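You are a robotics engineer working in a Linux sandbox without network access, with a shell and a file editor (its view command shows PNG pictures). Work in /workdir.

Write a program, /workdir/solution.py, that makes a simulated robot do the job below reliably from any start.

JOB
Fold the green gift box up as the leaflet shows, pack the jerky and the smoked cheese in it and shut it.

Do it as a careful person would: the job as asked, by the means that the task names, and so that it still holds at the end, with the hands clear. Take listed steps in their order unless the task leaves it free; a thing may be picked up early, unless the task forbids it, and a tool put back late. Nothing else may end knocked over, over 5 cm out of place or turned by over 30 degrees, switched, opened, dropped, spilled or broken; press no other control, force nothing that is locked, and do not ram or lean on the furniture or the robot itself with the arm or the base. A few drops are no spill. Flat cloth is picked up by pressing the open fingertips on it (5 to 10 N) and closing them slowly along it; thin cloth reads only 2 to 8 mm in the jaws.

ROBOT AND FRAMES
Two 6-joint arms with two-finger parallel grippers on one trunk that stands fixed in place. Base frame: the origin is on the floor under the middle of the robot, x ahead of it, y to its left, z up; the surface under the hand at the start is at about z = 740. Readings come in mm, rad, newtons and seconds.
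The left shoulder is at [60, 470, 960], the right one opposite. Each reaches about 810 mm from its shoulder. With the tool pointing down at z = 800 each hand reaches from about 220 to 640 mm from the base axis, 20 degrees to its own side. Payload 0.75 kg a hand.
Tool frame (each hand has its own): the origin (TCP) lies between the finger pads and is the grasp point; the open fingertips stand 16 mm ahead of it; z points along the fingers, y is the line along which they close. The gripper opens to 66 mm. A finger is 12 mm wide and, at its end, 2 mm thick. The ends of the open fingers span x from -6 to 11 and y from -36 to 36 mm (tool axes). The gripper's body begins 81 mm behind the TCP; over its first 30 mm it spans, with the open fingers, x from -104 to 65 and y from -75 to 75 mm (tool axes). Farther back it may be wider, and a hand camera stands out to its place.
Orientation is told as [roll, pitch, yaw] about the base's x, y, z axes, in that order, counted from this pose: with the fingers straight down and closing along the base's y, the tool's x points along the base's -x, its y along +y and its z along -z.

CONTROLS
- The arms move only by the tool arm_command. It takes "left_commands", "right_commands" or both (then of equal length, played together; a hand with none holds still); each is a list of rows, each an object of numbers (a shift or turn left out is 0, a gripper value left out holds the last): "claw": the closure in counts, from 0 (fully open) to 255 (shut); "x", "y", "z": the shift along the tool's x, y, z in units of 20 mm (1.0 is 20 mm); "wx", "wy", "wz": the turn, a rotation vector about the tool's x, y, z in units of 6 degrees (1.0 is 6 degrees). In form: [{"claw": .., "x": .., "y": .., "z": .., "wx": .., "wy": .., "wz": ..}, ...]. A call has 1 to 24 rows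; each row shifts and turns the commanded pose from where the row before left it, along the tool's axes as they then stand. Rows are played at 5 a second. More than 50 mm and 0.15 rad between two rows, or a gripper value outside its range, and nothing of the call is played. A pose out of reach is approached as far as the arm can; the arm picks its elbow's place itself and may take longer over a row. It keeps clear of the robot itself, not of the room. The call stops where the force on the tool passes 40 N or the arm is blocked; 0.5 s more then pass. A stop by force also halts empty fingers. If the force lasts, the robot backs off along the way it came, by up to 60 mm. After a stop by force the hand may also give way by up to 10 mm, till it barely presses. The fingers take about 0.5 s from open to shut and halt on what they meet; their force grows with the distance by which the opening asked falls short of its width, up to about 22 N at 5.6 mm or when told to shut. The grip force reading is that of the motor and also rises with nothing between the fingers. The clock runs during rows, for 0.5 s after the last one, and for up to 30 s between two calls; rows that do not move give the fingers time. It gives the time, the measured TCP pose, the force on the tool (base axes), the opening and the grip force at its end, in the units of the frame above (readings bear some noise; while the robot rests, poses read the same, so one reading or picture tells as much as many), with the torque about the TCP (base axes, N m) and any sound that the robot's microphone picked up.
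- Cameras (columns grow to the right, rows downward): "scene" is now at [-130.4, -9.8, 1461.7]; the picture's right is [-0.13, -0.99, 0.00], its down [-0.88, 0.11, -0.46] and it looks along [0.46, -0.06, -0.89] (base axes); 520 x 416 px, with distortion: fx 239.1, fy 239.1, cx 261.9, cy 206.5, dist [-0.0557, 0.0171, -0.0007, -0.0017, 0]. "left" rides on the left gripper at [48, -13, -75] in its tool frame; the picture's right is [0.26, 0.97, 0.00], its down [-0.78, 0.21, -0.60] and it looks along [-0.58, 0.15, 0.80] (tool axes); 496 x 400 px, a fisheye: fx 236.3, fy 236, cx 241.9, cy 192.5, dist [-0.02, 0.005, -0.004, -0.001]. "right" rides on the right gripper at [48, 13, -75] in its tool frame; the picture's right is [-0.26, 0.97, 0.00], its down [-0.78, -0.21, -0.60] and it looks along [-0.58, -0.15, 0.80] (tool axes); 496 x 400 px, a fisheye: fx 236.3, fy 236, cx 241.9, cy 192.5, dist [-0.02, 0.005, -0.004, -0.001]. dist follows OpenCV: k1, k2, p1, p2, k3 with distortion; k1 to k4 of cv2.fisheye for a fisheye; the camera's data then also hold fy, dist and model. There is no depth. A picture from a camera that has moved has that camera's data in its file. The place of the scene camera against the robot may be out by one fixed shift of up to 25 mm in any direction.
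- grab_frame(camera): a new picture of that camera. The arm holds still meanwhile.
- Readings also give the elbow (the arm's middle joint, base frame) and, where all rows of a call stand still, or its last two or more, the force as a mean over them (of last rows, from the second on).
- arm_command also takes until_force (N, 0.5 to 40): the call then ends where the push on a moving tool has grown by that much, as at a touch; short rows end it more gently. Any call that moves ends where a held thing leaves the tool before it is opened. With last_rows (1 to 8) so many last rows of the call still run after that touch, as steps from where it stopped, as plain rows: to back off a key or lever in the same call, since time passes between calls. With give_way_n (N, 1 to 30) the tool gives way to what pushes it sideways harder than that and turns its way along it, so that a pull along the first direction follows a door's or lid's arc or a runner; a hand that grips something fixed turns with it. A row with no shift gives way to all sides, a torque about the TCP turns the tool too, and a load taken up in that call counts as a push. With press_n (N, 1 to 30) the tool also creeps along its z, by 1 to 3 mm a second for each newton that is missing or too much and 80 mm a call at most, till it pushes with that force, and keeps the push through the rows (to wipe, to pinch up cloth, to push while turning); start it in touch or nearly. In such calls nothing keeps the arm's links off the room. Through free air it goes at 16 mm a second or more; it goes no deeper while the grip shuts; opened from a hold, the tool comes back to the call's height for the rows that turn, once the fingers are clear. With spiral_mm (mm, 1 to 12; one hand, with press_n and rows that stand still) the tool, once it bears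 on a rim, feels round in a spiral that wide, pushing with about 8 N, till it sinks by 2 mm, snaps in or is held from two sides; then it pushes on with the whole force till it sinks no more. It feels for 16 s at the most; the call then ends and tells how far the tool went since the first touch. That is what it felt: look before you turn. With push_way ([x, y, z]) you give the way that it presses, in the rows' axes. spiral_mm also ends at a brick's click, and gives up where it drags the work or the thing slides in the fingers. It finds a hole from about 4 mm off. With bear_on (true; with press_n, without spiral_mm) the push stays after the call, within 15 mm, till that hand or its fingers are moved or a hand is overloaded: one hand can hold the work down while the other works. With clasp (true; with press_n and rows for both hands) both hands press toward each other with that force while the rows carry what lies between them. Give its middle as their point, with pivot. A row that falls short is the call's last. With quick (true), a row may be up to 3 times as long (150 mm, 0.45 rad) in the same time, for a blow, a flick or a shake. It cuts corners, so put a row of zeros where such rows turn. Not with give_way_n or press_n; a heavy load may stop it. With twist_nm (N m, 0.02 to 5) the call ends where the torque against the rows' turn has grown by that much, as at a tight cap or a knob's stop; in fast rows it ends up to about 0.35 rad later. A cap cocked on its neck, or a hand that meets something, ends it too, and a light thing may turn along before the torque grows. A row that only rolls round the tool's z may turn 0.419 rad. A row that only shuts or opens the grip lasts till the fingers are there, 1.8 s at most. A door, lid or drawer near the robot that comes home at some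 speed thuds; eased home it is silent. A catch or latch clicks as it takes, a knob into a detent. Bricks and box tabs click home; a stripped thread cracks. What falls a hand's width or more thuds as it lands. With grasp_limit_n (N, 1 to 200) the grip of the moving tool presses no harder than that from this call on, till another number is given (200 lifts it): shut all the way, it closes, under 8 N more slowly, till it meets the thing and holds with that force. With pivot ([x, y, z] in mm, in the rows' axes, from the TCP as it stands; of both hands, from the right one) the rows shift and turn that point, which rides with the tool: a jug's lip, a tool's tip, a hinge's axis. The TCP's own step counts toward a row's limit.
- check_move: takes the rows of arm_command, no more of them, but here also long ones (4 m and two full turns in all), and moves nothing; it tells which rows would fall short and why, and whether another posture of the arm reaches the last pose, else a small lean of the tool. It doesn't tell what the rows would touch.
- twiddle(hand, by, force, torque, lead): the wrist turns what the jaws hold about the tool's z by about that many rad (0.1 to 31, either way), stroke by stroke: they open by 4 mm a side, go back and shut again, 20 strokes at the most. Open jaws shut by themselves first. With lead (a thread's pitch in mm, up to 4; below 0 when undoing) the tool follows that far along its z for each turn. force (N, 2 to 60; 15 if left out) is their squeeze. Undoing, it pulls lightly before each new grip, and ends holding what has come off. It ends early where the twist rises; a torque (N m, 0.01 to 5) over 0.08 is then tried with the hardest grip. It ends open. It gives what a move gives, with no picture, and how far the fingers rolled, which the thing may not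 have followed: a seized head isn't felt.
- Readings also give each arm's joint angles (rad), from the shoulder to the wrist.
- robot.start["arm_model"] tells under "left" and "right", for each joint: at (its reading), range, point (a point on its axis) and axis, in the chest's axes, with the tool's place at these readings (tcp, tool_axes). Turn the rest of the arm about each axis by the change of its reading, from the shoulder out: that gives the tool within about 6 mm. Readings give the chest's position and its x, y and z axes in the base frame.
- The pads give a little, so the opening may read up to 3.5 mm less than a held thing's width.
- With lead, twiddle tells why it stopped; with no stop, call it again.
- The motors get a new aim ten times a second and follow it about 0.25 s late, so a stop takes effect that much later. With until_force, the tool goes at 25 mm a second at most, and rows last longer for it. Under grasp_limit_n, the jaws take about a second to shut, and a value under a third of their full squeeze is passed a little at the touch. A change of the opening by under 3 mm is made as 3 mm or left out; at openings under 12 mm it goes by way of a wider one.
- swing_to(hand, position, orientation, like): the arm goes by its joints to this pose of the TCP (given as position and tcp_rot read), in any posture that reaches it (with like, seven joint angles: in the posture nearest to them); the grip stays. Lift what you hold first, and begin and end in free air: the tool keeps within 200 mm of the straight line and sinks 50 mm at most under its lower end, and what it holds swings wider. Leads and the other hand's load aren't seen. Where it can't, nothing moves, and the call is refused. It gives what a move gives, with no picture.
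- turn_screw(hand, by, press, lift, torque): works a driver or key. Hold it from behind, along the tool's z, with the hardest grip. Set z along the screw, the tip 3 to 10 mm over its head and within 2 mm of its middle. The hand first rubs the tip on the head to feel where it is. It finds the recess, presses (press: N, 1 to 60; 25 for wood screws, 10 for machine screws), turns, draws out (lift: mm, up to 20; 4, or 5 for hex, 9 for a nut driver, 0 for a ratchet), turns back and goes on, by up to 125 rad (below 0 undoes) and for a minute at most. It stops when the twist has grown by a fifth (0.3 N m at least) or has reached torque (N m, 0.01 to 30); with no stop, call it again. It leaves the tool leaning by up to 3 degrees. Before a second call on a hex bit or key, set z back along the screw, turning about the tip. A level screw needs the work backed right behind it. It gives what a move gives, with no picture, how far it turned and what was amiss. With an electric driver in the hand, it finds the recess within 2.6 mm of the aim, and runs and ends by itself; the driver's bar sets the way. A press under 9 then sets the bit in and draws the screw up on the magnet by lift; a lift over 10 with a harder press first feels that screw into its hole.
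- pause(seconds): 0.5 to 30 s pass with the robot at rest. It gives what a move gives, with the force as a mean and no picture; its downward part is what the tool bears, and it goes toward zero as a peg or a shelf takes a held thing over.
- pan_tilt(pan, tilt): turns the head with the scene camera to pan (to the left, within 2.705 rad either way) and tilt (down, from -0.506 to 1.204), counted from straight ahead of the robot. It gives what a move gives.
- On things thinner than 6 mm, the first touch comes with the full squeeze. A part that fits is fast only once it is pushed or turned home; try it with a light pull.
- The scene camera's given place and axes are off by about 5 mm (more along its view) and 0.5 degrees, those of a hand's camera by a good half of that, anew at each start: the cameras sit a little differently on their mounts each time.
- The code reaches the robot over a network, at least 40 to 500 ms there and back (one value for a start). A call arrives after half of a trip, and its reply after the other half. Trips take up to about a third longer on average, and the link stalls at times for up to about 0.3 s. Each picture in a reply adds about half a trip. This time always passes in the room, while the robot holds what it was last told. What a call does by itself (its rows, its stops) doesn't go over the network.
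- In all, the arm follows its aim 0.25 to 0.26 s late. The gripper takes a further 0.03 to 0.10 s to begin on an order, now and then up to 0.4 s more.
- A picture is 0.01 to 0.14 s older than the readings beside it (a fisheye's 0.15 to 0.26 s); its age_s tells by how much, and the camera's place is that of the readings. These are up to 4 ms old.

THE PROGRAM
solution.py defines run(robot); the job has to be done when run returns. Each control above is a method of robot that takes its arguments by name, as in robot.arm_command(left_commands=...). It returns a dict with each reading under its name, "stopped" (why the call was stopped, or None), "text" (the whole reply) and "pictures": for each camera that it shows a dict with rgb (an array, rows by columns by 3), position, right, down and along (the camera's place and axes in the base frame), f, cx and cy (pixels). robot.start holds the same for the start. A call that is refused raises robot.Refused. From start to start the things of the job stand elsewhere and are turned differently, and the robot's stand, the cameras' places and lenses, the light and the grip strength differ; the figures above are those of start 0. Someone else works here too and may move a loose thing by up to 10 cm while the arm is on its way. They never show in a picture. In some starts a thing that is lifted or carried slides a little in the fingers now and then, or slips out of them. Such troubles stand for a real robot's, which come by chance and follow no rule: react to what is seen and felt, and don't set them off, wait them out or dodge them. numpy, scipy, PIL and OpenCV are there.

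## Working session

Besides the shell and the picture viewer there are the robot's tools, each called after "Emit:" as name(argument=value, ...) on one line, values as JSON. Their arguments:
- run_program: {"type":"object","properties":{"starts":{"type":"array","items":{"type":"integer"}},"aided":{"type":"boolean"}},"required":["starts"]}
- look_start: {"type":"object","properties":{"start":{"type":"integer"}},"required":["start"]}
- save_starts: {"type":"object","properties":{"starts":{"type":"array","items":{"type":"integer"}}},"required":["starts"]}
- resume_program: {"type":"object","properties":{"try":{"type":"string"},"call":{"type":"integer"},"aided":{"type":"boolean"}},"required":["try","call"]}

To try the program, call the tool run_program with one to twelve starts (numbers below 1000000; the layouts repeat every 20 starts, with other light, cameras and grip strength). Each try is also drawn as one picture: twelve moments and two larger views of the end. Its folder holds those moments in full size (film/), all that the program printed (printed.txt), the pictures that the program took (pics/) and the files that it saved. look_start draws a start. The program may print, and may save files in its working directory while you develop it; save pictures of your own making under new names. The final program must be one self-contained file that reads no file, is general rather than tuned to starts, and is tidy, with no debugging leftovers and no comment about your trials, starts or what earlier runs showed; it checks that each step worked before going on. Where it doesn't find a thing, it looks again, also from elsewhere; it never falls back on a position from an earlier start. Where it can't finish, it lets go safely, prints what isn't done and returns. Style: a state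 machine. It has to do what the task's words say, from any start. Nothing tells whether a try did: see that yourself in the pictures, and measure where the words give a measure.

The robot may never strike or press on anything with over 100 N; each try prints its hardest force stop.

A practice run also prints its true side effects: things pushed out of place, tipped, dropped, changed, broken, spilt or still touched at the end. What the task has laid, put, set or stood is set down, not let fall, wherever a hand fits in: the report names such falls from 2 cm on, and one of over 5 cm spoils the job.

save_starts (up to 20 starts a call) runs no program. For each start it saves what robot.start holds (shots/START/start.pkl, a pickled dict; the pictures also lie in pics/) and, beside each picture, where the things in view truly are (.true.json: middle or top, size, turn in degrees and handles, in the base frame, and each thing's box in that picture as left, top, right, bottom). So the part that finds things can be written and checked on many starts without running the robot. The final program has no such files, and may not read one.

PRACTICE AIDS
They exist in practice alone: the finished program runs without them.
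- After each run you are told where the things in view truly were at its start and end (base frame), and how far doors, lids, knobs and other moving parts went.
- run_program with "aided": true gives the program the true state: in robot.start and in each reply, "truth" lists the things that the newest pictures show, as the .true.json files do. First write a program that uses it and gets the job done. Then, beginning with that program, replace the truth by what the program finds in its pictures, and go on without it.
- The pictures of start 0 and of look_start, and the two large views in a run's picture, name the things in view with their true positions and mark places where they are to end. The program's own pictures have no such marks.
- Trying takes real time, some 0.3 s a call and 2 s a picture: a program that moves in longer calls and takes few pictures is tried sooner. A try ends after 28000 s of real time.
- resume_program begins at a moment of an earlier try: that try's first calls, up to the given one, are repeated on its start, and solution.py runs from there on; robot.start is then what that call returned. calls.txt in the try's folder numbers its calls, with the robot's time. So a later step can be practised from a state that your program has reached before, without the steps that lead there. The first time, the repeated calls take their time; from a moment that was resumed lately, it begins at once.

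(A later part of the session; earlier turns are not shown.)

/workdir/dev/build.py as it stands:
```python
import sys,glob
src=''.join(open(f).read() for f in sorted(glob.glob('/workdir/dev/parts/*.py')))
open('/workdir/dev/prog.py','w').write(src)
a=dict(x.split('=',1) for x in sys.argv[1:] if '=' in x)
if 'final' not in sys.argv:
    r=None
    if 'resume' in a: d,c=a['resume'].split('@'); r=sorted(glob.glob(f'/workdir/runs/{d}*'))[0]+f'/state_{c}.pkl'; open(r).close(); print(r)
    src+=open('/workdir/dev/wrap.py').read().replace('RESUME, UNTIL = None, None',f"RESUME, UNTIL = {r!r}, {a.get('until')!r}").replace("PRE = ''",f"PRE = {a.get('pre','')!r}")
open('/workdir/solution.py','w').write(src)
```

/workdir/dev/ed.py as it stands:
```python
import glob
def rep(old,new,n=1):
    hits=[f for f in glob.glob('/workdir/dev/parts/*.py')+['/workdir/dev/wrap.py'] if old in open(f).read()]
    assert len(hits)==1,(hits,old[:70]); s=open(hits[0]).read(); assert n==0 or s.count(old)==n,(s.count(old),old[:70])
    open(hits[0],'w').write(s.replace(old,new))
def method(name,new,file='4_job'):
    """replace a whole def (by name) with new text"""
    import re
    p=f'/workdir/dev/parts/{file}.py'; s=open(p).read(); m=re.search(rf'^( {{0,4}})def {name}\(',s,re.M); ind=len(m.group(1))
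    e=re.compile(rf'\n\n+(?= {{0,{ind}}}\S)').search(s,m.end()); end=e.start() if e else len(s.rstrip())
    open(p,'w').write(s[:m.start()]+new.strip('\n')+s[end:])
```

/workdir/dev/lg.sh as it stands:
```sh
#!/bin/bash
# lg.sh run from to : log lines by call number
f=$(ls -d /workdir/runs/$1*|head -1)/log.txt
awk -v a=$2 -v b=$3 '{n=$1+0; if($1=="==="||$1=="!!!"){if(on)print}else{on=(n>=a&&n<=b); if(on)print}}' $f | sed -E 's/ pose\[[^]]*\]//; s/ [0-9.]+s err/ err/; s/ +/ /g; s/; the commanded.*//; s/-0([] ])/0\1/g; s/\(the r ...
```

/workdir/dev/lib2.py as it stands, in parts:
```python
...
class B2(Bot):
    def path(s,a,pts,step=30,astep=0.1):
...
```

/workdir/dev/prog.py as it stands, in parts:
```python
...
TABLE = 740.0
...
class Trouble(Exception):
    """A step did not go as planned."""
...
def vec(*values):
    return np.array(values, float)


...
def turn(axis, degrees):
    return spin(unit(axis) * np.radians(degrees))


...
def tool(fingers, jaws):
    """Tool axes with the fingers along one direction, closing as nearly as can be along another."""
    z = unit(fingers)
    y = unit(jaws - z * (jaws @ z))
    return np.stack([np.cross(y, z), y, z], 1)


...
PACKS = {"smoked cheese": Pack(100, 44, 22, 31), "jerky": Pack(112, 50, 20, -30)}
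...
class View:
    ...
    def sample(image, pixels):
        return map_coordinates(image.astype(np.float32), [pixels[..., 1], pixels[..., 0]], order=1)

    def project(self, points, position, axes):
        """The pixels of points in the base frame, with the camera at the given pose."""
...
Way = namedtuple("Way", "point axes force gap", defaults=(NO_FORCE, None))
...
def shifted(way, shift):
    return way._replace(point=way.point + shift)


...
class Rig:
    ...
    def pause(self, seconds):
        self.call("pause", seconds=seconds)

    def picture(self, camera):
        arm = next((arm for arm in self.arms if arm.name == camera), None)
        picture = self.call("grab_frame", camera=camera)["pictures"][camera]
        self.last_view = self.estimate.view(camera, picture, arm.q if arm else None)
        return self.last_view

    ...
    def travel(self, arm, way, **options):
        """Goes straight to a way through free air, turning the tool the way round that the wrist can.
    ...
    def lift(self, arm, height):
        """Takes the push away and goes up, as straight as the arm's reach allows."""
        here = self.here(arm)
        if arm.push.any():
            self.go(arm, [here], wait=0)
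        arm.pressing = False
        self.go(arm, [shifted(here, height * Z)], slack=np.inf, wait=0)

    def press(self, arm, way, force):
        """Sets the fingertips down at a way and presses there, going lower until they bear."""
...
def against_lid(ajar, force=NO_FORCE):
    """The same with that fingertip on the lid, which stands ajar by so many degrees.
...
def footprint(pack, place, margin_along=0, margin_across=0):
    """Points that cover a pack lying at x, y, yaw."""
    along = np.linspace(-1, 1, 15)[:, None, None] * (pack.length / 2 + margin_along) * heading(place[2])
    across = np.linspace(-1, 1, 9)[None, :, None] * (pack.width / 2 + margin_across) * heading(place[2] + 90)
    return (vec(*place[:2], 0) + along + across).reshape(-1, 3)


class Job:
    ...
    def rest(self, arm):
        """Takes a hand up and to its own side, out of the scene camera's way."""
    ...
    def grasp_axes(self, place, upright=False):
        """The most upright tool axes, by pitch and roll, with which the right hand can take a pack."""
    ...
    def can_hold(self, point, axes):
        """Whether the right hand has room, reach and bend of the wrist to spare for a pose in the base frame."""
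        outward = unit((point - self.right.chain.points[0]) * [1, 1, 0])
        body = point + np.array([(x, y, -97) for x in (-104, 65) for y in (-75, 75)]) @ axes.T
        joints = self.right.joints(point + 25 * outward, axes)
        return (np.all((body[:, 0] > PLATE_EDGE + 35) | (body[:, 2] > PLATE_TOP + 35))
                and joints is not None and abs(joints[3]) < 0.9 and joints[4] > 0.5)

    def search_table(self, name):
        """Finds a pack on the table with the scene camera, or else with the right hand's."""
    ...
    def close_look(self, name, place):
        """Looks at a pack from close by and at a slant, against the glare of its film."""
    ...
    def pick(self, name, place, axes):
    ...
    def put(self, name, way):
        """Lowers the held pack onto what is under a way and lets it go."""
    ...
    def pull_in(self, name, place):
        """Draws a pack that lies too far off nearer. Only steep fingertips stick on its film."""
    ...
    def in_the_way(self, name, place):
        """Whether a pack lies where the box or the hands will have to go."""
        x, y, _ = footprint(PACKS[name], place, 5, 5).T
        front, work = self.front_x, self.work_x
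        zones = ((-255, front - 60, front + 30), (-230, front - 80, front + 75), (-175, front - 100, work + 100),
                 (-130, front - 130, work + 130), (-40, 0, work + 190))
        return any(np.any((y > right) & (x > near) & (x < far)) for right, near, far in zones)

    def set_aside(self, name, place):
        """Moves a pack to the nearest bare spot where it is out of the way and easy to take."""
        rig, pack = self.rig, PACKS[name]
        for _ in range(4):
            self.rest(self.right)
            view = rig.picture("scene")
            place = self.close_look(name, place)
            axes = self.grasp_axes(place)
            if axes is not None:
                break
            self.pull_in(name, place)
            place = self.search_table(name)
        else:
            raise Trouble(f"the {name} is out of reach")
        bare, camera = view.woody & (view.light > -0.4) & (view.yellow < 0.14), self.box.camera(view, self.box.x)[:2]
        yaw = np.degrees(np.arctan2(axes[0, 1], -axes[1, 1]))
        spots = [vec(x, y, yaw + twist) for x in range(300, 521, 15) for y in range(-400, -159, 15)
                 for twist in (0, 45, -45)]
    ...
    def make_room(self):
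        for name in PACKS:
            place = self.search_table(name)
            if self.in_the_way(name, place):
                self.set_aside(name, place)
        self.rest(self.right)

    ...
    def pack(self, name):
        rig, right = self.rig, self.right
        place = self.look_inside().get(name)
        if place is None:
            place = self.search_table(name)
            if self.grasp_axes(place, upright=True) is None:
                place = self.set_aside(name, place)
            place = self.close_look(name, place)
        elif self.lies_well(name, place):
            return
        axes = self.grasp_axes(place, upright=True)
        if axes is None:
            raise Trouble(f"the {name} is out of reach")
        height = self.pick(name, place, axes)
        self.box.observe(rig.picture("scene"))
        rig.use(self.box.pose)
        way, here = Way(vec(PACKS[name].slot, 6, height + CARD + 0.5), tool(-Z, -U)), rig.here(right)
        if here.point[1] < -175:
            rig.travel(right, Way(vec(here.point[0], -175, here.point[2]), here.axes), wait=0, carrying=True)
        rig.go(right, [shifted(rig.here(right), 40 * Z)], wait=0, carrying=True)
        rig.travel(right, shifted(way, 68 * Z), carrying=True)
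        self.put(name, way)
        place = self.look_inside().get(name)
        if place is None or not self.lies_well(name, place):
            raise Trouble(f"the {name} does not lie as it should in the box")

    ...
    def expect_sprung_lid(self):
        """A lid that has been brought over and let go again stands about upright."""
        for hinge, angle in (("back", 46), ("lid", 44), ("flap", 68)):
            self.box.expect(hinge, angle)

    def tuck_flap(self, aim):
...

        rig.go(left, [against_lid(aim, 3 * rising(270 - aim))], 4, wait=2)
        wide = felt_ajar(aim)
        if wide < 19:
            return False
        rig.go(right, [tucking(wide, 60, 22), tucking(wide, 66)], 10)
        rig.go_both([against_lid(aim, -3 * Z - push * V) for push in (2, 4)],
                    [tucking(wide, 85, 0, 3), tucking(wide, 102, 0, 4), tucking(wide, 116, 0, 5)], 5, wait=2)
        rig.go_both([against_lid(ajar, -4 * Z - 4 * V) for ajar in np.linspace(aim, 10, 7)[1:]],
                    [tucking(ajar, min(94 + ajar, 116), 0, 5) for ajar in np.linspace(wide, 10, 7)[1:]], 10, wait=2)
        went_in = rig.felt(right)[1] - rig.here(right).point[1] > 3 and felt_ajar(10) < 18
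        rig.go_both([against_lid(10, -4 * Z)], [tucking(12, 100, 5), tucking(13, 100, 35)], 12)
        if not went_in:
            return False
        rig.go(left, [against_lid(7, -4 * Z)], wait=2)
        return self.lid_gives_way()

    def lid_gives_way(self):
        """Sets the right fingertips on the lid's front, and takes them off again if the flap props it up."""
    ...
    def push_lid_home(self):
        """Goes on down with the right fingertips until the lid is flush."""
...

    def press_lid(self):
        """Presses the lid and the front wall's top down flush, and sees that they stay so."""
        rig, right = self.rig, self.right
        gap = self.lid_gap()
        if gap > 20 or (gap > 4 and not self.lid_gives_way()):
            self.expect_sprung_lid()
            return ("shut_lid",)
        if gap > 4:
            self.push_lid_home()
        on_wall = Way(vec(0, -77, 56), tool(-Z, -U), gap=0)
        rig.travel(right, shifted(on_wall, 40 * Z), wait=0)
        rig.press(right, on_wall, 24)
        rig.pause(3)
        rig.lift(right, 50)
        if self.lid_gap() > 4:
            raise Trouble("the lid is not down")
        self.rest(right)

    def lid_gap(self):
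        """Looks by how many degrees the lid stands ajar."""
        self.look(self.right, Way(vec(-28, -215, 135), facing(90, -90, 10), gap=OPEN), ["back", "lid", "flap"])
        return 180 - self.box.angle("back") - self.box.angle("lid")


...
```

View /workdir/v.png

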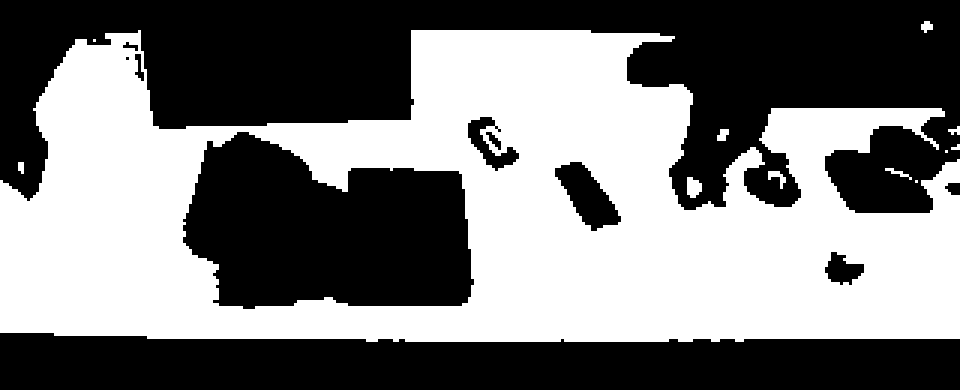

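```bash
cd /workdir; python3 - <<'E'
import sys; sys.path.insert(0,'dev')
from ed import *
method('set_aside','''
    def is_clear(self, name, place):
        return not self.in_the_way(name, place + [0, 8, 0])

    def is_handy(self, name, place):
        return self.grasp_axes(place, upright=True) is not None

    def bare_spots(self, view, name, place, axes):
        """The bare spots on which the hand can lay a pack, nearest first, each with the tool's axes."""
        pack, camera = PACKS[name], self.box.camera(view, self.box.x)[:2]
        bare = view.woody & (view.light > -0.4) & (view.yellow < 0.14)
        spots = [vec(x, y, place[2] + twist) for x in range(300, 551, 15) for y in range(-415, -144, 15)
                 for twist in (0, 45, -45)]
        for spot in sorted(spots, key=lambda s: np.linalg.norm(s - place)):
            points = footprint(pack, spot, 12, 30)
            off = (points - vec(*place[:2], 0)) @ turn(Z, place[2])
            own = np.all(np.abs(off[:, :2]) < vec(pack.length, pack.width) / 2 + 16, 1)
            free = own | (view.sample(bare, view.project(points + TABLE * Z, *camera)) > 0.5)
            turned = turn(Z, spot[2] - place[2]) @ axes
            if free.all() and self.can_hold(vec(*spot[:2], TABLE + 7), turned):
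                yield spot, turned

    def set_aside(self, name, place, wishes):
        """Moves a pack to a bare spot that meets all the wishes, or else at least the first."""
        rig = self.rig
        for _ in range(4):
            self.rest(self.right)
            view = rig.picture("scene")
            place = self.close_look(name, place)
            axes = self.grasp_axes(place)
            if axes is not None:
                break
            self.pull_in(name, place)
            place = self.search_table(name)
        else:
            raise Trouble(f"the {name} is out of reach")
        for needs in (wishes, wishes[:1]):
            for spot, turned in self.bare_spots(view, name, place, axes):
                if np.linalg.norm(spot[:2] - place[:2]) > 30 and all(need(name, spot) for need in needs):
                    way = Way(vec(*spot[:2], self.pick(name, place, axes) + 0.5), turned)
                    rig.travel(self.right, shifted(way, 32 * Z), wait=0, carrying=True)
                    self.put(name, way)
                    return spot
        raise Trouble(f"there is no bare spot for the {name}")
''')
rep('''                self.set_aside(name, place)
        self.rest''','''                self.set_aside(name, place, [self.is_clear, self.is_handy])
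        self.rest''')
rep('''            if self.grasp_axes(place, upright=True) is None:
                place = self.set_aside(name, place)
            place = self.close_look(name, place)
''','''            place = self.close_look(name, place)
            if not self.is_handy(name, place):
                place = self.close_look(name, self.set_aside(name, place, [self.is_handy]))
''')
E
python3 dev/build.py resume=065_start51@445
```

```text
/workdir/runs/065_start51/state_445.pkl
```

Emit:
resume_program(try="065_start51", call=445, aided=true)

```text
start 51: the program ran to its end; ended at 1069 s after 109 calls; force stops 0; side effects: none; picture: runs/067_start51/film.png
truly, at the start (base frame, mm): green gift box middle [418.0, 87.0, 741.0], turned -4.0 degrees; jerky middle [390.0, -182.0, 750.0], turned 19.0 degrees; green gift box inside top [418.0, 89.0, 743.0], turned -4.0 degrees; smoked cheese middle [534.0, -140.0, 751.0], turned 24.0 degrees; green gift box left side middle [305.0, 96.0, 741.0], turned to -0.0 degrees (shut 90.0, open 0.0); green gift box left back ear middle [314.0, 203.0, 741.0], turned to 0.0 degrees (shut 90.0, open 0.0); green gift box back wall middle [426.0, 195.0, 741.0], turned to -0.0 degrees (shut 90.0, open 0.0); green gift box left front ear middle [297.0, -11.0, 741.0], turned to -0.0 degrees (shut 90.0, open 0.0); green gift box front wall middle [410.0, -21.0, 741.0], turned to -0.0 degrees (shut 90.0, open 0.0); green gift box wall top middle [408.0, -50.0, 741.0], turned to -0.0 degrees (shut 90.0, open 0.0); green gift box left lid wing middle [332.0, 309.0, 741.0], turned to 0.0 degrees (shut 90.0, open 0.0); green gift box inner wall middle [405.0, -80.0, 741.0], turned to -0.0 degrees (shut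 90.0, open 0.0); green gift box right side middle [531.0, 79.0, 741.0], turned to -0.0 degrees (shut 90.0, open 0.0); green gift box lid middle [434.0, 298.0, 741.0], turned to 0.0 degrees (shut 90.0, open 0.0); green gift box right back ear middle [539.0, 186.0, 741.0], turned to 0.0 degrees (shut 90.0, open 0.0); green gift box right front ear middle [523.0, -28.0, 741.0], turned to -0.0 degrees (shut 90.0, open 0.0)
truly, at the end (base frame, mm): green gift box middle [359.0, -4.0, 741.0], turned -1.0 degrees; smoked cheese middle [391.0, 4.0, 754.0], turned 90.0 degrees; breaker points middle [433.0, -463.0, 748.0], turned -90.0 degrees; green gift box wall top middle [357.0, -83.0, 795.0], turned to 88.5 degrees (shut 90.0, open 0.0); green gift box front wall middle [357.0, -86.0, 768.0], turned to 89.5 degrees (shut 90.0, open 0.0); green gift box lid flap middle [357.0, -74.0, 775.0], turned to 88.0 degrees (shut 90.0, open 0.0); green gift box inner wall middle [357.0, -79.0, 769.0], turned to 90.7 degrees (shut 90.0, open 0.0); condenser middle [508.0, -463.0, 748.0], turned -90.0 degrees; breaker plate middle [459.0, -560.0, 749.0], turned -90.0 degrees; green gift box lid middle [359.0, 3.0, 796.0], turned to 91.6 degrees (shut 90.0, open 0.0); green gift box left lid wing middle [276.0, 1.0, 775.0], turned to 87.9 degrees (shut 90.0, open 0.0); green gift box left side middle [272.0, -3.0, 768.0], turned to 89.3 degrees (shut 90.0, open 0.0); green gift box right lid wing middle [441.0, -2.0, 775.0], turned to 88.0 degrees (shut 90.0, open 0.0); green gift box right side middle [445.0, -5.0, 768.0], turned to 89.3 degrees (shut 90.0, open 0.0); green gift box left back ear middle [302.0, 75.0, 768.0], turned to 89.4 degrees (shut 90.0, open 0.0); green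 gift box back wall middle [360.0, 79.0, 768.0], turned to 87.5 degrees (shut 90.0, open 0.0)
truly, parts that move: green gift box left side turns from 90 (shut) to 0 (open) degrees: -0 at the start, -0 to 157.1 on the way, 89.3 at the end; green gift box left back ear turns from 90 (shut) to 0 (open) degrees: 0 at the start, -65.8 to 159.4 on the way, 89.4 at the end; green gift box back wall turns from 90 (shut) to 0 (open) degrees: -0 at the start, -1.8 to 90.5 on the way, 87.5 at the end; green gift box left front ear turns from 90 (shut) to 0 (open) degrees: -0 at the start, -65.9 to 142.6 on the way, 89.6 at the end; green gift box front wall turns from 90 (shut) to 0 (open) degrees: -0 at the start, -4 to 90.5 on the way, 89.5 at the end; green gift box wall top turns from 90 (shut) to 0 (open) degrees: -0 at the start, -0.8 to 89.8 on the way, 88.5 at the end; green gift box left lid wing turns from 90 (shut) to 0 (open) degrees: 0 at the start, 0 to 145.8 on the way, 87.9 at the end; green gift box inner wall turns from 90 (shut) to 0 (open) degrees: -0 at the start, -0 to 124.7 on the way, 90.7 at the end
The box is folded, packed and shut.
```

```bash
cd /workdir; grep -E "PACK|===|TROUBLE|tuck|lid" runs/067_start51/log.txt | sed -E 's/ F\[[^]]*\]//g' | cut -c1-160 | head -60; python3 dev/build.py resume=065_start54@525
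```

```text
=== pack ('smoked cheese',) call 445 t=875
448 PACK right smoked cheese 0.00 [335.5 -66.6 105. ] err[-198.5   73.4] 81
448 PACK right jerky 0.00 [303.5 -60.6 168. ] err[-138.5  207.4] -31
450 PACK scene smoked cheese 0.44 [ 550. -140.   21.] err[16.  0.] -3
453 PACK right smoked cheese 0.79 [ 540. -142.   24.] err[ 6. -2.] 0
459 PACK right smoked cheese 0.79 [ 542. -142.   24.] err[ 8. -2.] 0
471 PACK right smoked cheese 0.82 [ 506. -149.   24.] err[ 7. -1.] 0
485 PACK right smoked cheese 0.80 [403.3  11.1  90. ] err[8.3 7.1] -1
485 PACK right jerky 0.01 [403.3   7.1  90. ] err[-38.7 275.1] 71
=== pack ('jerky',) call 485 t=941
488 PACK right smoked cheese 0.80 [403.3  11.1  90. ] err[8.3 7.1] -1
488 PACK right jerky 0.01 [403.3   7.1  90. ] err[-38.7 275.1] 71
490 PACK scene jerky 0.73 [ 452. -272.   18.] err[10. -4.] -1
493 PACK right jerky 0.85 [ 450. -268.   18.] err[8. 0.] -1
508 PACK right smoked cheese 0.79 [403.5  11.6  90. ] err[8.5 7.6] -1
508 PACK right jerky 0.80 [337.5   5.6  90. ] err[6.5 6.6] -1
=== shut_lid () call 508 t=979
516 shut_lid:1841 l[0 338 121] e[0 1 -0] o66 box[-9 -1 1 1 0]
517 shut_lid:1842 l[-1 227 51] e[-1 -2 -1] o66 box[-9 -1 1 1 0] B=36
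518 shut_lid:1843 l[-2 90 76] e[-2 -2 -0] o66 box[-9 -1 1 1 0] B=90 Lid=4
519 shut_lid:1844 r[4 -70 52] e[-6 5 -0] o26 box[-12 3 1 1 0] T=84 Lid=10
520 shut_lid:1846 l[-3 77 76] e[-3 -2 -1] o66 box[-12 4 1 1 0] Lid=38
521 shut_lid:1847 l[-3 72 74] e[-3 -2 -1] o66 box[-12 4 1 1 0] Lid=49
522 shut_lid:1849 r[0 -123 74] e[0 2 -1] o0 box[-12 3 1 1 0]
523 shut_lid:1850 l[-3 67 68] e[-3 -2 -1] o66 box[-12 3 1 1 0] Lid=56
524 tuck_flap:1781 l[-3 60 61] e[-3 -3 -1] o66 box[-12 1 1 1 0] Lid=64
525 tuck_flap:1785 r[0 -80 98] e[0 -1 -1] o0 box[-12 1 1 1 0] Fl=72
526 tuck_flap:1786 l[-3 61 59] e[-3 -3 -3] o66 r[-8 -54 91] e[-8 7 2] o0 box[-12 1 1 0 0] Fl=124
527 tuck_flap:1788 l[-3 53 49] e[-3 -5 2] o66 r[-10 -60 59] e[-10 10 3] o0 box[-12 -1 1 0 0] Lid=78 Lw=88
528 tuck_flap:1791 l[-3 54 46] e[-3 -3 -1] o66 r[0 -106 65] e[0 0 -1] o0 box[-13 -1 1 0 0] Lid=84 Fl=94
529 tuck_flap:1794 l[-3 55 41] e[-3 -2 -3] o66 box[-12 -1 1 0 0] B=87 Lid=89 Fl=90
530 lid_gives_way:1800 r[-1 -99 119] e[-1 1 -1] o0 box[-12 -1 1 0 0]
531 lid_gives_way:1801 r[0 -61 77] e[0 -1 -3] o0 box[-12 -1 1 0 0]
532 shut_lid:1853 r[1 -61 67] e[1 -1 -3] o0 box[-12 -1 1 0 0]
533 shut_lid:1854 l[-3 55 41] e[-3 -2 -3] o66 box[-12 -1 1 0 0]
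534 shut_lid:1854 l[-3 56 104] e[-3 -1 -1] o66 box[-12 -1 1 0 0]
537 push_lid_home:1811 r[-1 -64 59] e[-1 -4 -5] o0 box[-12 -1 1 0 0] Lid=92
538 push_lid_home:1811 r[-1 -64 57] e[-1 -4 -5] o0 box[-12 -1 1 0 0]
539 push_lid_home:1816 r[-1 -63 57] e[-1 -3 -4] o0 box[-12 -1 1 0 0]
540 push_lid_home:1816 r[2 -60 111] e[2 0 -1] o0 box[-12 -1 1 0 0]
=== press_lid () call 540 t=1044
544 press_lid:1868 r[-5 -80 95] e[-5 -3 -1] o0 box[-8 -1 1 0 0]
545 press_lid:1869 r[-2 -77 69] e[-2 0 -1] o0 box[-8 -1 1 0 0]
546 press_lid:1869 r[-1 -76 58] e[-1 1 2] o0 box[-8 -1 1 0 0]
547 press_lid:1869 r[-1 -75 57] e[-1 2 1] o0 box[-8 -1 1 0 0] T=90 I=91 Fl=87
549 press_lid:1871 r[-1 -75 57] e[-1 2 1] o0 box[-8 -1 1 0 0]
550 press_lid:1871 r[1 -74 105] e[1 3 -1] o0 box[-8 -1 1 0 0]
=== END 554 1068.9 F=90 T=88 I=91 B=88 Lid=92 Fl=88 Rs=89 Rw=88 RFe=90 RBe=89 Ls=89 Lw=88 LFe=90 LBe=89
/workdir/runs/065_start54/state_525.pkl
```

Emit:
resume_program(try="065_start54", call=525, aided=true)

```text
start 54: the program ran to its end; ended at 1267 s after 46 calls; force stops 0; side effects: none; picture: runs/068_start54/film.png
truly, at the start (base frame, mm): green gift box middle [298.0, -4.0, 741.0], turned 5.0 degrees; jerky middle [436.0, -297.0, 750.0], turned 106.0 degrees; green gift box inside top [297.0, -2.0, 743.0], turned 5.0 degrees; smoked cheese middle [262.0, -292.0, 751.0], turned 80.0 degrees; green gift box inner wall middle [313.0, -170.0, 741.0], turned to -0.0 degrees (shut 90.0, open 0.0); green gift box right side middle [410.0, 7.0, 741.0], turned to -0.0 degrees (shut 90.0, open 0.0); green gift box wall top middle [310.0, -141.0, 741.0], turned to -0.0 degrees (shut 90.0, open 0.0); green gift box back wall middle [288.0, 104.0, 741.0], turned to -0.0 degrees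 (shut 90.0, open 0.0); green gift box right back ear middle [401.0, 114.0, 741.0], turned to 0.0 degrees (shut 90.0, open 0.0); green gift box front wall middle [307.0, -111.0, 741.0], turned to -0.0 degrees (shut 90.0, open 0.0); green gift box right front ear middle [420.0, -101.0, 741.0], turned to -0.0 degrees (shut 90.0, open 0.0); green gift box left side middle [185.0, -14.0, 741.0], turned to -0.0 degrees (shut 90.0, open 0.0); green gift box left back ear middle [175.0, 93.0, 741.0], turned to 0.0 degrees (shut 90.0, open 0.0); green gift box left front ear middle [195.0, -121.0, 741.0], turned to -0.0 degrees (shut 90.0, open 0.0); green gift box lid middle [279.0, 207.0, 741.0], turned to 0.0 degrees (shut 90.0, open 0.0); green gift box right lid wing middle [380.0, 219.0, 741.0], turned to 0.0 degrees (shut 90.0, open 0.0)
truly, at the end (base frame, mm): green gift box middle [359.0, -2.0, 741.0], turned 0.0 degrees; smoked cheese middle [389.0, 7.0, 754.0], turned 90.0 degrees; green gift box wall top middle [359.0, -80.0, 795.0], turned to 87.8 degrees (shut 90.0, open 0.0); green gift box front wall middle [359.0, -83.0, 768.0], turned to 89.5 degrees (shut 90.0, open 0.0); green gift box lid flap middle [359.0, -72.0, 780.0], turned to 89.4 degrees (shut 90.0, open 0.0); green gift box inner wall middle [359.0, -76.0, 769.0], turned to 91.4 degrees (shut 90.0, open 0.0); breaker points middle [383.0, -563.0, 748.0], turned -90.0 degrees; condenser middle [458.0, -563.0, 748.0], turned -90.0 degrees; green gift box lid middle [359.0, 6.0, 798.0], turned to 89.8 degrees (shut 90.0, open 0.0); green gift box left lid wing middle [276.0, 1.0, 778.0], turned to 87.9 degrees (shut 90.0, open 0.0); green gift box left side middle [272.0, -2.0, 768.0], turned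 to 89.3 degrees (shut 90.0, open 0.0); green gift box right lid wing middle [441.0, 2.0, 778.0], turned to 89.5 degrees (shut 90.0, open 0.0); green gift box right side middle [446.0, -1.0, 768.0], turned to 89.3 degrees (shut 90.0, open 0.0); green gift box left back ear middle [301.0, 77.0, 768.0], turned to 89.4 degrees (shut 90.0, open 0.0); green gift box back wall middle [359.0, 81.0, 768.0], turned to 87.4 degrees (shut 90.0, open 0.0); breaker plate middle [409.0, -660.0, 749.0], turned -90.0 degrees
truly, parts that move: green gift box inner wall turns from 90 (shut) to 0 (open) degrees: -0 at the start, -0 to 124.7 on the way, 91.4 at the end; green gift box right side turns from 90 (shut) to 0 (open) degrees: -0 at the start, -0 to 158 on the way, 89.3 at the end; green gift box wall top turns from 90 (shut) to 0 (open) degrees: -0 at the start, -3.6 to 90.2 on the way, 87.8 at the end; green gift box back wall turns from 90 (shut) to 0 (open) degrees: -0 at the start, -1.8 to 90.5 on the way, 87.4 at the end; green gift box right back ear turns from 90 (shut) to 0 (open) degrees: 0 at the start, -68.5 to 158.5 on the way, 89.4 at the end; green gift box front wall turns from 90 (shut) to 0 (open) degrees: -0 at the start, -5.6 to 90.5 on the way, 89.5 at the end; green gift box right front ear turns from 90 (shut) to 0 (open) degrees: -0 at the start, -68.5 to 145.6 on the way, 89.6 at the end; green gift box left side turns from 90 (shut) to 0 (open) degrees: -0 at the start, -0 to 147.6 on the way, 89.3 at the end
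The box is folded, packed and shut.
```

```bash
cd /workdir; dev/lg.sh 068_start54 543 575 190; for r in 065_start49 065_start50 065_start48; do grep -E "press_lid|LOOK" runs/$r/log.txt | tail -14 | cut -c1-170; done
```

```text
543 tuck_flap:1786 l[-1 60 64] e[-1 -4 2] F[1 3 6] o66 r[-9 -49 102] e[-9 8 3] F[-5 -9 3] o0 box[-9 4 1 0 0] Fl=126
544 tuck_flap:1788 l[-1 53 52] e[-1 -5 5] F[-6 12 9] o66 r[-10 -58 60] e[-10 12 4] F[1 1 3] o0 box[-9 2 1 0 0] Lid=74 Fl=123
545 tuck_flap:1791 l[-1 53 50] e[-1 -5 3] F[-2 2 6] o66 r[0 -104 66] e[0 2 0] F[5 6 -6] o0 box[-9 2 1 0 0] Fl=98
546 tuck_flap:1794 l[-1 53 49] e[-1 -4 5] F[-4 4 8] o66 box[-9 2 1 0 0] Lid=77
547 lid_gives_way:1800 r[0 -98 121] e[0 2 1] F[0 -1 -6] o0 box[-9 2 1 0 0]
548 lid_gives_way:1801 r[-1 -61 78] e[-1 -1 -2] F[0 2 3] o0 box[-9 2 1 0 0] Lid=83 Fl=94
549 shut_lid:1853 r[0 -61 69] e[0 -1 -1] F[1 1 4] o0 box[-9 2 1 0 0] Lid=88 Fl=91
550 shut_lid:1854 l[-1 54 44] e[-1 -3 0] F[-3 2 2] o66 box[-9 2 1 0 0]
551 shut_lid:1854 l[-2 55 107] e[-2 -2 3] F[-1 1 -6] o66 box[-9 1 1 0 0]
552 rest:965 l[366 52 112] e[-2 -2 2] F[-1 0 -6] o66 box[359 -2 1 0 0]
553 rest:966 l[287 419 220] e[-3 -1 0] F[4 -2 1] o66 box[359 -2 1 0 0]
554 push_lid_home:1811 r[-2 -63 59] e[-2 -3 -5] F[-2 -1 3] o0 box[-9 1 1 0 0] Lid=91 Fl=89
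555 push_lid_home:1811 r[-2 -63 57] e[-2 -3 -4] F[0 1 5] o0 box[-9 1 1 0 0]
556 push_lid_home:1816 r[-1 -63 57] e[-1 -3 -5] F[-1 0 1] o0 box[-9 1 1 0 0]
557 push_lid_home:1816 r[1 -59 111] e[1 1 0] F[-1 -1 -6] o0 box[-9 1 1 0 0] B=88
=== press_lid () call 557 t=1239
558 look:973 r[-28 -215 135] e[0 0 0] F[6 7 -3] o66 box[-9 1 1 0 0]
560 LOOK right True n154 s0.97 err[ 7.1 -0.1 -0.4] F=86~0/90 B=89~5/88 Lid=91~6/92 Fl=76~7/88
561 press_lid:1868 r[-1 -77 96] e[-1 0 0] F[-6 -9 0] o0 box[-7 0 1 0 0]
562 press_lid:1869 r[0 -76 71] e[0 1 1] F[1 2 3] o0 box[-7 0 1 0 0]
563 press_lid:1869 r[0 -77 57] e[0 0 1] F[1 1 6] o0 box[-7 0 1 0 0]
564 press_lid:1869 r[0 -77 57] e[0 0 1] F[1 2 22] o0 box[-7 0 1 0 0]
566 press_lid:1871 r[0 -77 57] e[0 0 1] F[-4 -5 1] o0 box[-7 0 1 0 0] T=89
567 press_lid:1871 r[0 -76 105] e[0 1 -1] F[1 -1 -5] o0 box[-7 0 1 0 0]
568 look:973 r[-28 -215 137] e[0 0 2] F[6 7 -1] o66 box[-7 0 1 0 0]
570 LOOK right True n153 s0.98 err[ 6.6 0.1 -0.5] F=86~0/90 B=88~5/87 Lid=90~6/90 Fl=67~7/89
571 rest:966 r[311 -319 201] e[1 1 1] F[7 4 0] o66 box[359 -2 1 0 0]
=== END 571 1267.0 F=90 T=88 I=91 B=87 Lid=90 Fl=89 Rs=89 Rw=90 RFe=90 RBe=89 Ls=89 Lw=88 LFe=90 LBe=89
576 press_lid:1807 l[-3 55 41] e[-3 -2 -3] F[-2 2 1] o66 box[-3 0 1 0 0]
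577 press_lid:1807 l[-2 55 108] e[-2 -2 4] F[-1 0 -5] o66 box[-3 -1 1 0 0]
580 press_lid:1811 r[-3 -64 58] e[-3 -4 -6] F[-2 -2 3] o0 box[-3 -1 1 0 0] Lid=91 Fl=89
581 press_lid:1811 r[-3 -65 56] e[-3 -5 -6] F[-3 -2 4] o0 box[-3 -1 1 0 0]
582 press_lid:1816 r[-2 -64 56] e[-2 -4 -6] F[0 1 1] o0 box[-3 -1 1 0 0]
583 press_lid:1816 r[2 -61 111] e[2 -1 -1] F[-1 -1 -5] o0 box[-3 -1 1 0 0]
586 LOOK right True n241 s0.98 0.9s pose[368.9  -3.2  -1.3] err[ 0.9  0.8 -0.3] B=90~5/89 Lid=92~6/92 Fl=74~7/88
587 press_lid:1822 r[-3 -78 94] e[-3 -1 -2] F[-7 -10 1] o0 box[-1 -1 1 0 0]
588 press_lid:1823 r[0 -75 69] e[0 2 -1] F[0 2 4] o0 box[-1 -1 1 0 0]
589 press_lid:1823 r[0 -75 57] e[0 2 1] F[1 2 3] o0 box[-1 -1 1 0 0]
590 press_lid:1823 r[0 -75 57] e[0 2 1] F[6 10 21] o0 box[-1 -1 1 0 0] B=87
592 press_lid:1825 r[-1 -75 57] e[-1 2 1] F[-3 -3 1] o0 box[-1 -1 1 0 0]
593 press_lid:1825 r[1 -76 106] e[1 1 -0] F[0 1 -4] o0 box[-1 -1 1 0 0]
596 LOOK right True n161 s0.96 1.5s pose[368.6  -3.1  -1.4] err[ 0.6  0.9 -0.4] B=88~5/87 Lid=89~6/90 Fl=67~7/90
812 press_lid:1807 l[-1 55 42] e[-1 -2 -2] F[-2 2 2] o66 box[-6 1 1 -1 0]
813 press_lid:1807 l[-2 55 103] e[-2 -2 -2] F[1 0 -5] o66 box[-6 1 1 -1 0]
816 press_lid:1811 r[0 -63 59] e[0 -3 -5] F[-2 0 4] o0 box[-6 1 1 -1 0] Lid=90
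817 press_lid:1811 r[0 -63 57] e[0 -3 -4] F[1 0 4] o0 box[-6 1 1 -1 0] Fl=89
818 press_lid:1816 r[-1 -63 57] e[-1 -3 -5] F[-4 -3 1] o0 box[-6 1 1 -1 0]
819 press_lid:1816 r[3 -60 113] e[3 0 2] F[0 0 -5] o0 box[-6 1 1 -1 0]
822 LOOK right True n216 s0.97 0.9s pose[367.9  -5.3  -0.8] err[ 2.9 -0.3  0.2] B=90~5/89? Lid=92~6/91 Fl=75~8/89
823 press_lid:1822 r[-1 -77 96] e[-1 0 0] F[-6 -8 1] o0 box[-3 0 1 0 0]
824 press_lid:1823 r[1 -76 71] e[1 1 1] F[1 0 3] o0 box[-3 0 1 0 0]
825 press_lid:1823 r[0 -76 58] e[0 1 2] F[-1 0 6] o0 box[-3 0 1 0 0]
826 press_lid:1823 r[0 -75 57] e[0 2 1] F[-2 -3 21] o0 box[-3 0 1 0 0] T=88 I=92 B=87
828 press_lid:1825 r[0 -76 57] e[0 1 1] F[3 2 4] o0 box[-3 0 1 0 0]
829 press_lid:1825 r[0 -76 106] e[0 1 -0] F[1 0 -4] o0 box[-3 0 1 0 0]
832 LOOK right True n158 s0.98 1.3s pose[367.3  -4.8  -0.8] err[2.3 0.2 0.2] B=83~5/87? Lid=96~6/89 Fl=67~7/90
575 press_lid:1807 l[-3 55 41] e[-3 -2 -3] F[-3 3 0] o66 box[-12 -3 1 -1 0]
576 press_lid:1807 l[-2 56 103] e[-2 -1 -1] F[0 0 -6] o66 box[-12 -5 1 -1 0]
579 press_lid:1811 r[-2 -62 61] e[-2 -2 -3] F[0 1 4] o0 box[-12 -5 1 -1 0]
580 press_lid:1811 r[-2 -62 56] e[-2 -2 -4] F[0 1 4] o0 box[-12 -5 1 -1 0] Lid=93 Fl=87
581 press_lid:1816 r[-2 -62 56] e[-2 -2 -4] F[-1 -1 0] o0 box[-12 -5 1 -1 0]
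582 press_lid:1816 r[3 -60 110] e[3 0 -1] F[0 -1 -6] o0 box[-12 -5 1 -1 0]
585 LOOK right True n255 s0.97 1.5s pose[366.8  -6.5  -1.1] err[7.8 4.5 0.9] T=87~1/83 B=90~5/88 Lid=92~6/93 Fl=74~7/87
586 press_lid:1822 r[-1 -77 97] e[-1 0 1] F[-5 -8 -0] o0 box[-8 -5 1 -1 0]
587 press_lid:1823 r[0 -77 71] e[0 0 1] F[1 0 3] o0 box[-8 -5 1 -1 0]
588 press_lid:1823 r[0 -77 59] e[0 0 3] F[0 -1 8] o0 box[-8 -5 1 -1 0]
589 press_lid:1823 r[0 -76 58] e[0 1 2] F[1 2 23] o0 box[-8 -5 1 -1 0]
591 press_lid:1825 r[0 -77 58] e[0 0 2] F[-1 -2 2] o0 box[-8 -5 1 -1 0] T=88 I=92
592 press_lid:1825 r[0 -77 106] e[0 0 0] F[0 1 -5] o0 box[-8 -5 1 -1 0]
595 LOOK right True n246 s0.97 1.3s pose[366.   -6.4  -1.2] err[7.  4.6 0.8] B=90~4/88 Lid=91~5/93 Fl=58~5/87
```

```bash
cd /workdir; python3 - <<'E'
import sys; sys.path.insert(0,'dev')
from ed import *
rep('''[against_lid(ajar, -4 * Z - 4 * V) for ajar in np.linspace(aim, 10, 7)[1:]],''',
    '''[against_lid(ajar, -np.interp(ajar, [10, 18], [8, 4]) * Z - 4 * V) for ajar in np.linspace(aim, 10, 7)[1:]],''')
method('press_lid','''
    def press_lid(self):
        """Presses the front wall's top and then the lid down flush, and sees that they stay so."""
        rig, right, on_wall = self.rig, self.right, Way(vec(0, -77, 56), tool(-Z, -U), gap=0)
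        if self.lid_gap() < 20:
            rig.travel(right, shifted(on_wall, 40 * Z), wait=0)
            rig.press(right, on_wall, 24)
            rig.pause(3)
            rig.lift(right, 50)
            if self.lid_gives_way():
                self.push_lid_home()
                if self.lid_gap() > 4:
                    raise Trouble("the lid is not down")
                self.rest(right)
                return
        self.expect_sprung_lid()
        return ("shut_lid",)
''')
E
python3 dev/build.py resume=065_start54@525
```

```text
/workdir/runs/065_start54/state_525.pkl
```

Emit:
resume_program(try="065_start54", call=525, aided=true)

```text
start 54: the program ran to its end; ended at 1283 s after 51 calls; force stops 0; side effects: none; picture: runs/069_start54/film.png
truly, at the start (base frame, mm): green gift box middle [298.0, -4.0, 741.0], turned 5.0 degrees; jerky middle [436.0, -297.0, 750.0], turned 106.0 degrees; green gift box inside top [297.0, -2.0, 743.0], turned 5.0 degrees; smoked cheese middle [262.0, -292.0, 751.0], turned 80.0 degrees; green gift box inner wall middle [313.0, -170.0, 741.0], turned to -0.0 degrees (shut 90.0, open 0.0); green gift box right side middle [410.0, 7.0, 741.0], turned to -0.0 degrees (shut 90.0, open 0.0); green gift box wall top middle [310.0, -141.0, 741.0], turned to -0.0 degrees (shut 90.0, open 0.0); green gift box back wall middle [288.0, 104.0, 741.0], turned to -0.0 degrees (shut 90.0, open 0.0); green gift box right back ear middle [401.0, 114.0, 741.0], turned to 0.0 degrees (shut 90.0, open 0.0); green gift box front wall middle [307.0, -111.0, 741.0], turned to -0.0 degrees (shut 90.0, open 0.0); green gift box right front ear middle [420.0, -101.0, 741.0], turned to -0.0 degrees (shut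 90.0, open 0.0); green gift box left side middle [185.0, -14.0, 741.0], turned to -0.0 degrees (shut 90.0, open 0.0); green gift box left back ear middle [175.0, 93.0, 741.0], turned to 0.0 degrees (shut 90.0, open 0.0); green gift box left front ear middle [195.0, -121.0, 741.0], turned to -0.0 degrees (shut 90.0, open 0.0); green gift box lid middle [279.0, 207.0, 741.0], turned to 0.0 degrees (shut 90.0, open 0.0); green gift box right lid wing middle [380.0, 219.0, 741.0], turned to 0.0 degrees (shut 90.0, open 0.0)
truly, at the end (base frame, mm): green gift box middle [357.0, -1.0, 741.0], turned 0.0 degrees; smoked cheese middle [388.0, 8.0, 754.0], turned 90.0 degrees; green gift box wall top middle [357.0, -80.0, 795.0], turned to 88.1 degrees (shut 90.0, open 0.0); green gift box front wall middle [357.0, -83.0, 768.0], turned to 89.5 degrees (shut 90.0, open 0.0); green gift box inner wall middle [357.0, -76.0, 769.0], turned to 91.1 degrees (shut 90.0, open 0.0); green gift box lid flap middle [357.0, -71.0, 772.0], turned to 87.3 degrees (shut 90.0, open 0.0); breaker points middle [383.0, -563.0, 748.0], turned -90.0 degrees; condenser middle [458.0, -563.0, 748.0], turned -90.0 degrees; green gift box lid middle [357.0, 6.0, 794.0], turned to 92.4 degrees (shut 90.0, open 0.0); green gift box left side middle [271.0, -1.0, 768.0], turned to 89.3 degrees (shut 90.0, open 0.0); green gift box left lid wing middle [275.0, 3.0, 774.0], turned to 88.0 degrees (shut 90.0, open 0.0); green gift box right lid wing middle [440.0, 3.0, 774.0], turned to 89.5 degrees (shut 90.0, open 0.0); green gift box right side middle [444.0, -1.0, 768.0], turned to 89.3 degrees (shut 90.0, open 0.0); green gift box left back ear middle [300.0, 78.0, 768.0], turned to 89.4 degrees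 (shut 90.0, open 0.0); green gift box back wall middle [358.0, 82.0, 768.0], turned to 87.6 degrees (shut 90.0, open 0.0); breaker plate middle [409.0, -660.0, 749.0], turned -90.0 degrees
truly, parts that move: green gift box inner wall turns from 90 (shut) to 0 (open) degrees: -0 at the start, -0 to 93.6 on the way, 91.1 at the end; green gift box right side turns from 90 (shut) to 0 (open) degrees: -0 at the start, -0 to 89.3 on the way, 89.3 at the end; green gift box wall top turns from 90 (shut) to 0 (open) degrees: -0 at the start, -0 to 89.3 on the way, 88.1 at the end; green gift box back wall turns from 90 (shut) to 0 (open) degrees: -0 at the start, -0 to 90.5 on the way, 87.6 at the end; green gift box right back ear turns from 90 (shut) to 0 (open) degrees: 0 at the start, 0 to 90.1 on the way, 89.4 at the end; green gift box front wall turns from 90 (shut) to 0 (open) degrees: -0 at the start, -0 to 90 on the way, 89.5 at the end; green gift box right front ear turns from 90 (shut) to 0 (open) degrees: -0 at the start, -0 to -0 on the way, -0 at the end; green gift box left side turns from 90 (shut) to 0 (open) degrees: -0 at the start, -0 to 89.3 on the way, 89.3 at the end
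The box is folded, packed and shut.
```

```bash
cd /workdir; dev/lg.sh 069_start54 543 585 190; python3 dev/build.py resume=065_start50@174 until=fold_ears
```

```text
543 tuck_flap:1786 l[-2 60 64] e[-2 -4 1] F[0 3 6] o66 r[-9 -50 100] e[-9 8 3] F[-5 -9 3] o0 box[-12 5 1 0 0] Fl=124
544 tuck_flap:1788 l[-1 54 50] e[-1 -4 3] F[-4 11 11] o66 r[-10 -59 60] e[-10 11 4] F[2 0 2] o0 box[-12 3 1 0 0] Lid=76
545 tuck_flap:1791 l[-1 54 49] e[-1 -4 2] F[-5 4 6] o66 r[0 -105 66] e[0 1 0] F[5 6 -6] o0 box[-12 3 1 0 0] Fl=97
546 tuck_flap:1794 l[-1 54 45] e[-1 -3 1] F[-5 4 6] o66 box[-12 3 1 0 0] Lid=82
547 lid_gives_way:1800 r[0 -98 121] e[0 2 1] F[0 -1 -6] o0 box[-12 3 1 0 0]
548 lid_gives_way:1801 r[0 -61 78] e[0 -1 -2] F[1 2 4] o0 box[-12 3 1 0 0]
549 shut_lid:1853 r[0 -62 68] e[0 -2 -2] F[1 2 5] o0 box[-12 3 1 0 0] Lid=87 Fl=92
550 shut_lid:1854 l[0 54 44] e[0 -3 0] F[-4 3 0] o66 box[-12 3 1 0 0]
551 shut_lid:1854 l[0 55 107] e[0 -2 3] F[0 2 -6] o66 box[-11 2 1 0 0]
552 rest:965 l[368 51 113] e[-1 -3 3] F[-1 1 -6] o66 box[358 -1 1 0 0]
553 rest:966 l[288 418 219] e[-2 -2 -1] F[6 -2 2] o66 box[358 -1 1 0 0]
554 push_lid_home:1811 r[-1 -62 60] e[-1 -2 -4] F[2 3 4] o0 box[-12 2 1 0 0] Lid=91 Fl=89
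555 push_lid_home:1811 r[-1 -62 57] e[-1 -2 -4] F[1 2 5] o0 box[-12 2 1 0 0]
556 push_lid_home:1816 r[-1 -63 57] e[-1 -3 -4] F[0 1 1] o0 box[-12 2 1 0 0]
557 push_lid_home:1816 r[1 -60 111] e[1 0 0] F[0 -1 -6] o0 box[-12 2 1 0 0] B=88
=== press_lid () call 557 t=1240
558 look:973 r[-27 -215 135] e[1 0 0] F[6 7 -2] o66 box[-12 2 1 0 0]
560 LOOK right True n178 s0.97 err[ 8.3 -1. -0.6] B=90~5/88 Lid=91~6/92 Fl=75~7/88
561 press_lid:1862 r[-1 -78 96] e[-1 -1 0] F[-7 -9 1] o0 box[-8 1 1 1 0]
562 press_lid:1863 r[1 -77 71] e[1 0 1] F[1 2 3] o0 box[-8 1 1 1 0]
563 press_lid:1863 r[1 -77 57] e[1 0 1] F[1 1 5] o0 box[-8 1 1 1 0]
564 press_lid:1863 r[1 -77 57] e[1 0 1] F[2 4 22] o0 box[-8 1 1 1 0]
566 press_lid:1865 r[1 -77 57] e[1 0 1] F[-2 -4 0] o0 box[-8 1 1 1 0] T=89
567 press_lid:1865 r[0 -77 106] e[0 0 0] F[1 -1 -5] o0 box[-8 1 1 1 0]
568 lid_gives_way:1800 r[-1 -99 120] e[-1 1 0] F[7 7 -3] o0 box[-8 1 1 1 0]
569 lid_gives_way:1801 r[-2 -60 77] e[-2 0 -3] F[0 1 4] o0 box[-8 1 1 1 0]
570 push_lid_home:1811 r[-5 -64 57] e[-5 -4 -7] F[-4 -3 3] o0 box[-8 1 1 1 0]
571 push_lid_home:1816 r[-4 -64 57] e[-4 -4 -7] F[-1 0 -1] o0 box[-8 1 1 1 0]
572 push_lid_home:1816 r[-1 -60 114] e[-1 0 0] F[-1 0 -5] o0 box[-8 1 1 1 0]
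573 look:973 r[-28 -214 135] e[0 1 0] F[5 7 -2] o66 box[-8 1 1 1 0]
575 LOOK right True n194 s0.96 err[ 7.5 -0.7 -0.7] B=90~5/88 Lid=92~6/92 Fl=75~7/87
576 rest:966 r[310 -320 201] e[0 0 1] F[6 4 0] o66 box[357 -1 1 0 0]
=== END 576 1282.3 F=90 T=88 I=91 B=88 Lid=92 Fl=87 Rs=89 Rw=90 RFe=90 RBe=89 Ls=89 Lw=88 LFe=90 LBe=89
/workdir/runs/065_start50/state_174.pkl
```

Emit:
resume_program(try="065_start50", call=174, aided=true)

```text
start 50: the program ran to its end; ended at 439 s after 64 calls; force stops 0; side effects: none; picture: runs/070_start50/film.png
truly, at the start (base frame, mm): green gift box middle [362.0, 168.0, 741.0], turned -1.0 degrees; jerky middle [419.0, -137.0, 750.0], turned 114.0 degrees; green gift box inside top [362.0, 170.0, 743.0], turned -1.0 degrees; smoked cheese middle [544.0, -160.0, 751.0], turned -41.0 degrees; green gift box left side middle [249.0, 169.0, 741.0], turned to -0.0 degrees (shut 90.0, open 0.0); green gift box front wall middle [361.0, 60.0, 741.0], turned to -0.0 degrees (shut 90.0, open 0.0); green gift box left front ear middle [248.0, 62.0, 741.0], turned to -0.0 degrees (shut 90.0, open 0.0); green gift box wall top middle [360.0, 30.0, 741.0], turned to -0.0 degrees (shut 90.0, open 0.0); green gift box back wall middle [363.0, 276.0, 741.0], turned to -0.0 degrees (shut 90.0, open 0.0); green gift box left back ear middle [250.0, 277.0, 741.0], turned to 0.0 degrees (shut 90.0, open 0.0); green gift box inner wall middle [360.0, 0.0, 741.0], turned to -0.0 degrees (shut 90.0, open 0.0); green gift box right side middle [475.0, 167.0, 741.0], turned to -0.0 degrees (shut 90.0, open 0.0); green gift box right front ear middle [474.0, 59.0, 741.0], turned to -0.0 degrees (shut 90.0, open 0.0); green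 gift box right back ear middle [476.0, 274.0, 741.0], turned to 0.0 degrees (shut 90.0, open 0.0); green gift box lid middle [365.0, 379.0, 741.0], turned to 0.0 degrees (shut 90.0, open 0.0); green gift box left lid wing middle [262.0, 384.0, 741.0], turned to 0.0 degrees (shut 90.0, open 0.0)
truly, at the end (base frame, mm): green gift box middle [393.0, 170.0, 742.0], turned -1.0 degrees; jerky middle [475.0, -238.0, 750.0], turned 68.0 degrees; green gift box inside top [393.0, 172.0, 743.0], turned -1.0 degrees; smoked cheese middle [544.0, -160.0, 751.0], turned -41.0 degrees; green gift box left side middle [308.0, 173.0, 768.0], turned to 92.5 degrees (shut 90.0, open 0.0); green gift box inner wall middle [389.0, 4.0, 748.0], turned to 10.8 degrees (shut 90.0, open 0.0); green gift box left back ear middle [293.0, 275.0, 769.0], turned to -36.9 degrees (shut 90.0, open 0.0); green gift box wall top middle [389.0, 32.0, 742.0], turned to 3.3 degrees (shut 90.0, open 0.0); green gift box back wall middle [396.0, 279.0, 742.0], turned to -0.0 degrees (shut 90.0, open 0.0); green gift box front wall middle [390.0, 62.0, 742.0], turned to 0.0 degrees (shut 90.0, open 0.0); green gift box right side middle [479.0, 168.0, 768.0], turned to 90.9 degrees (shut 90.0, open 0.0); green gift box left front ear middle [287.0, 71.0, 769.0], turned to -36.9 degrees (shut 90.0, open 0.0); green gift box right front ear middle [492.0, 65.0, 768.0], turned to -32.6 degrees (shut 90.0, open 0.0); green gift box right back ear middle [497.0, 271.0, 768.0], turned to -32.6 degrees (shut 90.0, open 0.0); green gift box lid middle [398.0, 382.0, 741.0], turned to 0.0 degrees (shut 90.0, open 0.0); green gift box left lid wing middle [296.0, 388.0, 742.0], turned to 0.0 degrees (shut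 90.0, open 0.0)
truly, parts that move: green gift box left side turns from 90 (shut) to 0 (open) degrees: -0 at the start, -0 to 158.5 on the way, 92.5 at the end; green gift box front wall turns from 90 (shut) to 0 (open) degrees: -0 at the start, -1.6 to 0.1 on the way, 0 at the end; green gift box left front ear turns from 90 (shut) to 0 (open) degrees: -0 at the start, -70.4 to -0 on the way, -36.9 at the end; green gift box wall top turns from 90 (shut) to 0 (open) degrees: -0 at the start, -0 to 18.3 on the way, 3.3 at the end; green gift box back wall turns from 90 (shut) to 0 (open) degrees: -0 at the start, -0 to -0 on the way, -0 at the end; green gift box left back ear turns from 90 (shut) to 0 (open) degrees: 0 at the start, -70.3 to 0 on the way, -36.9 at the end; green gift box inner wall turns from 90 (shut) to 0 (open) degrees: -0 at the start, -0 to 30.9 on the way, 10.8 at the end; green gift box right side turns from 90 (shut) to 0 (open) degrees: -0 at the start, -0 to 157.5 on the way, 90.9 at the end
enough
```

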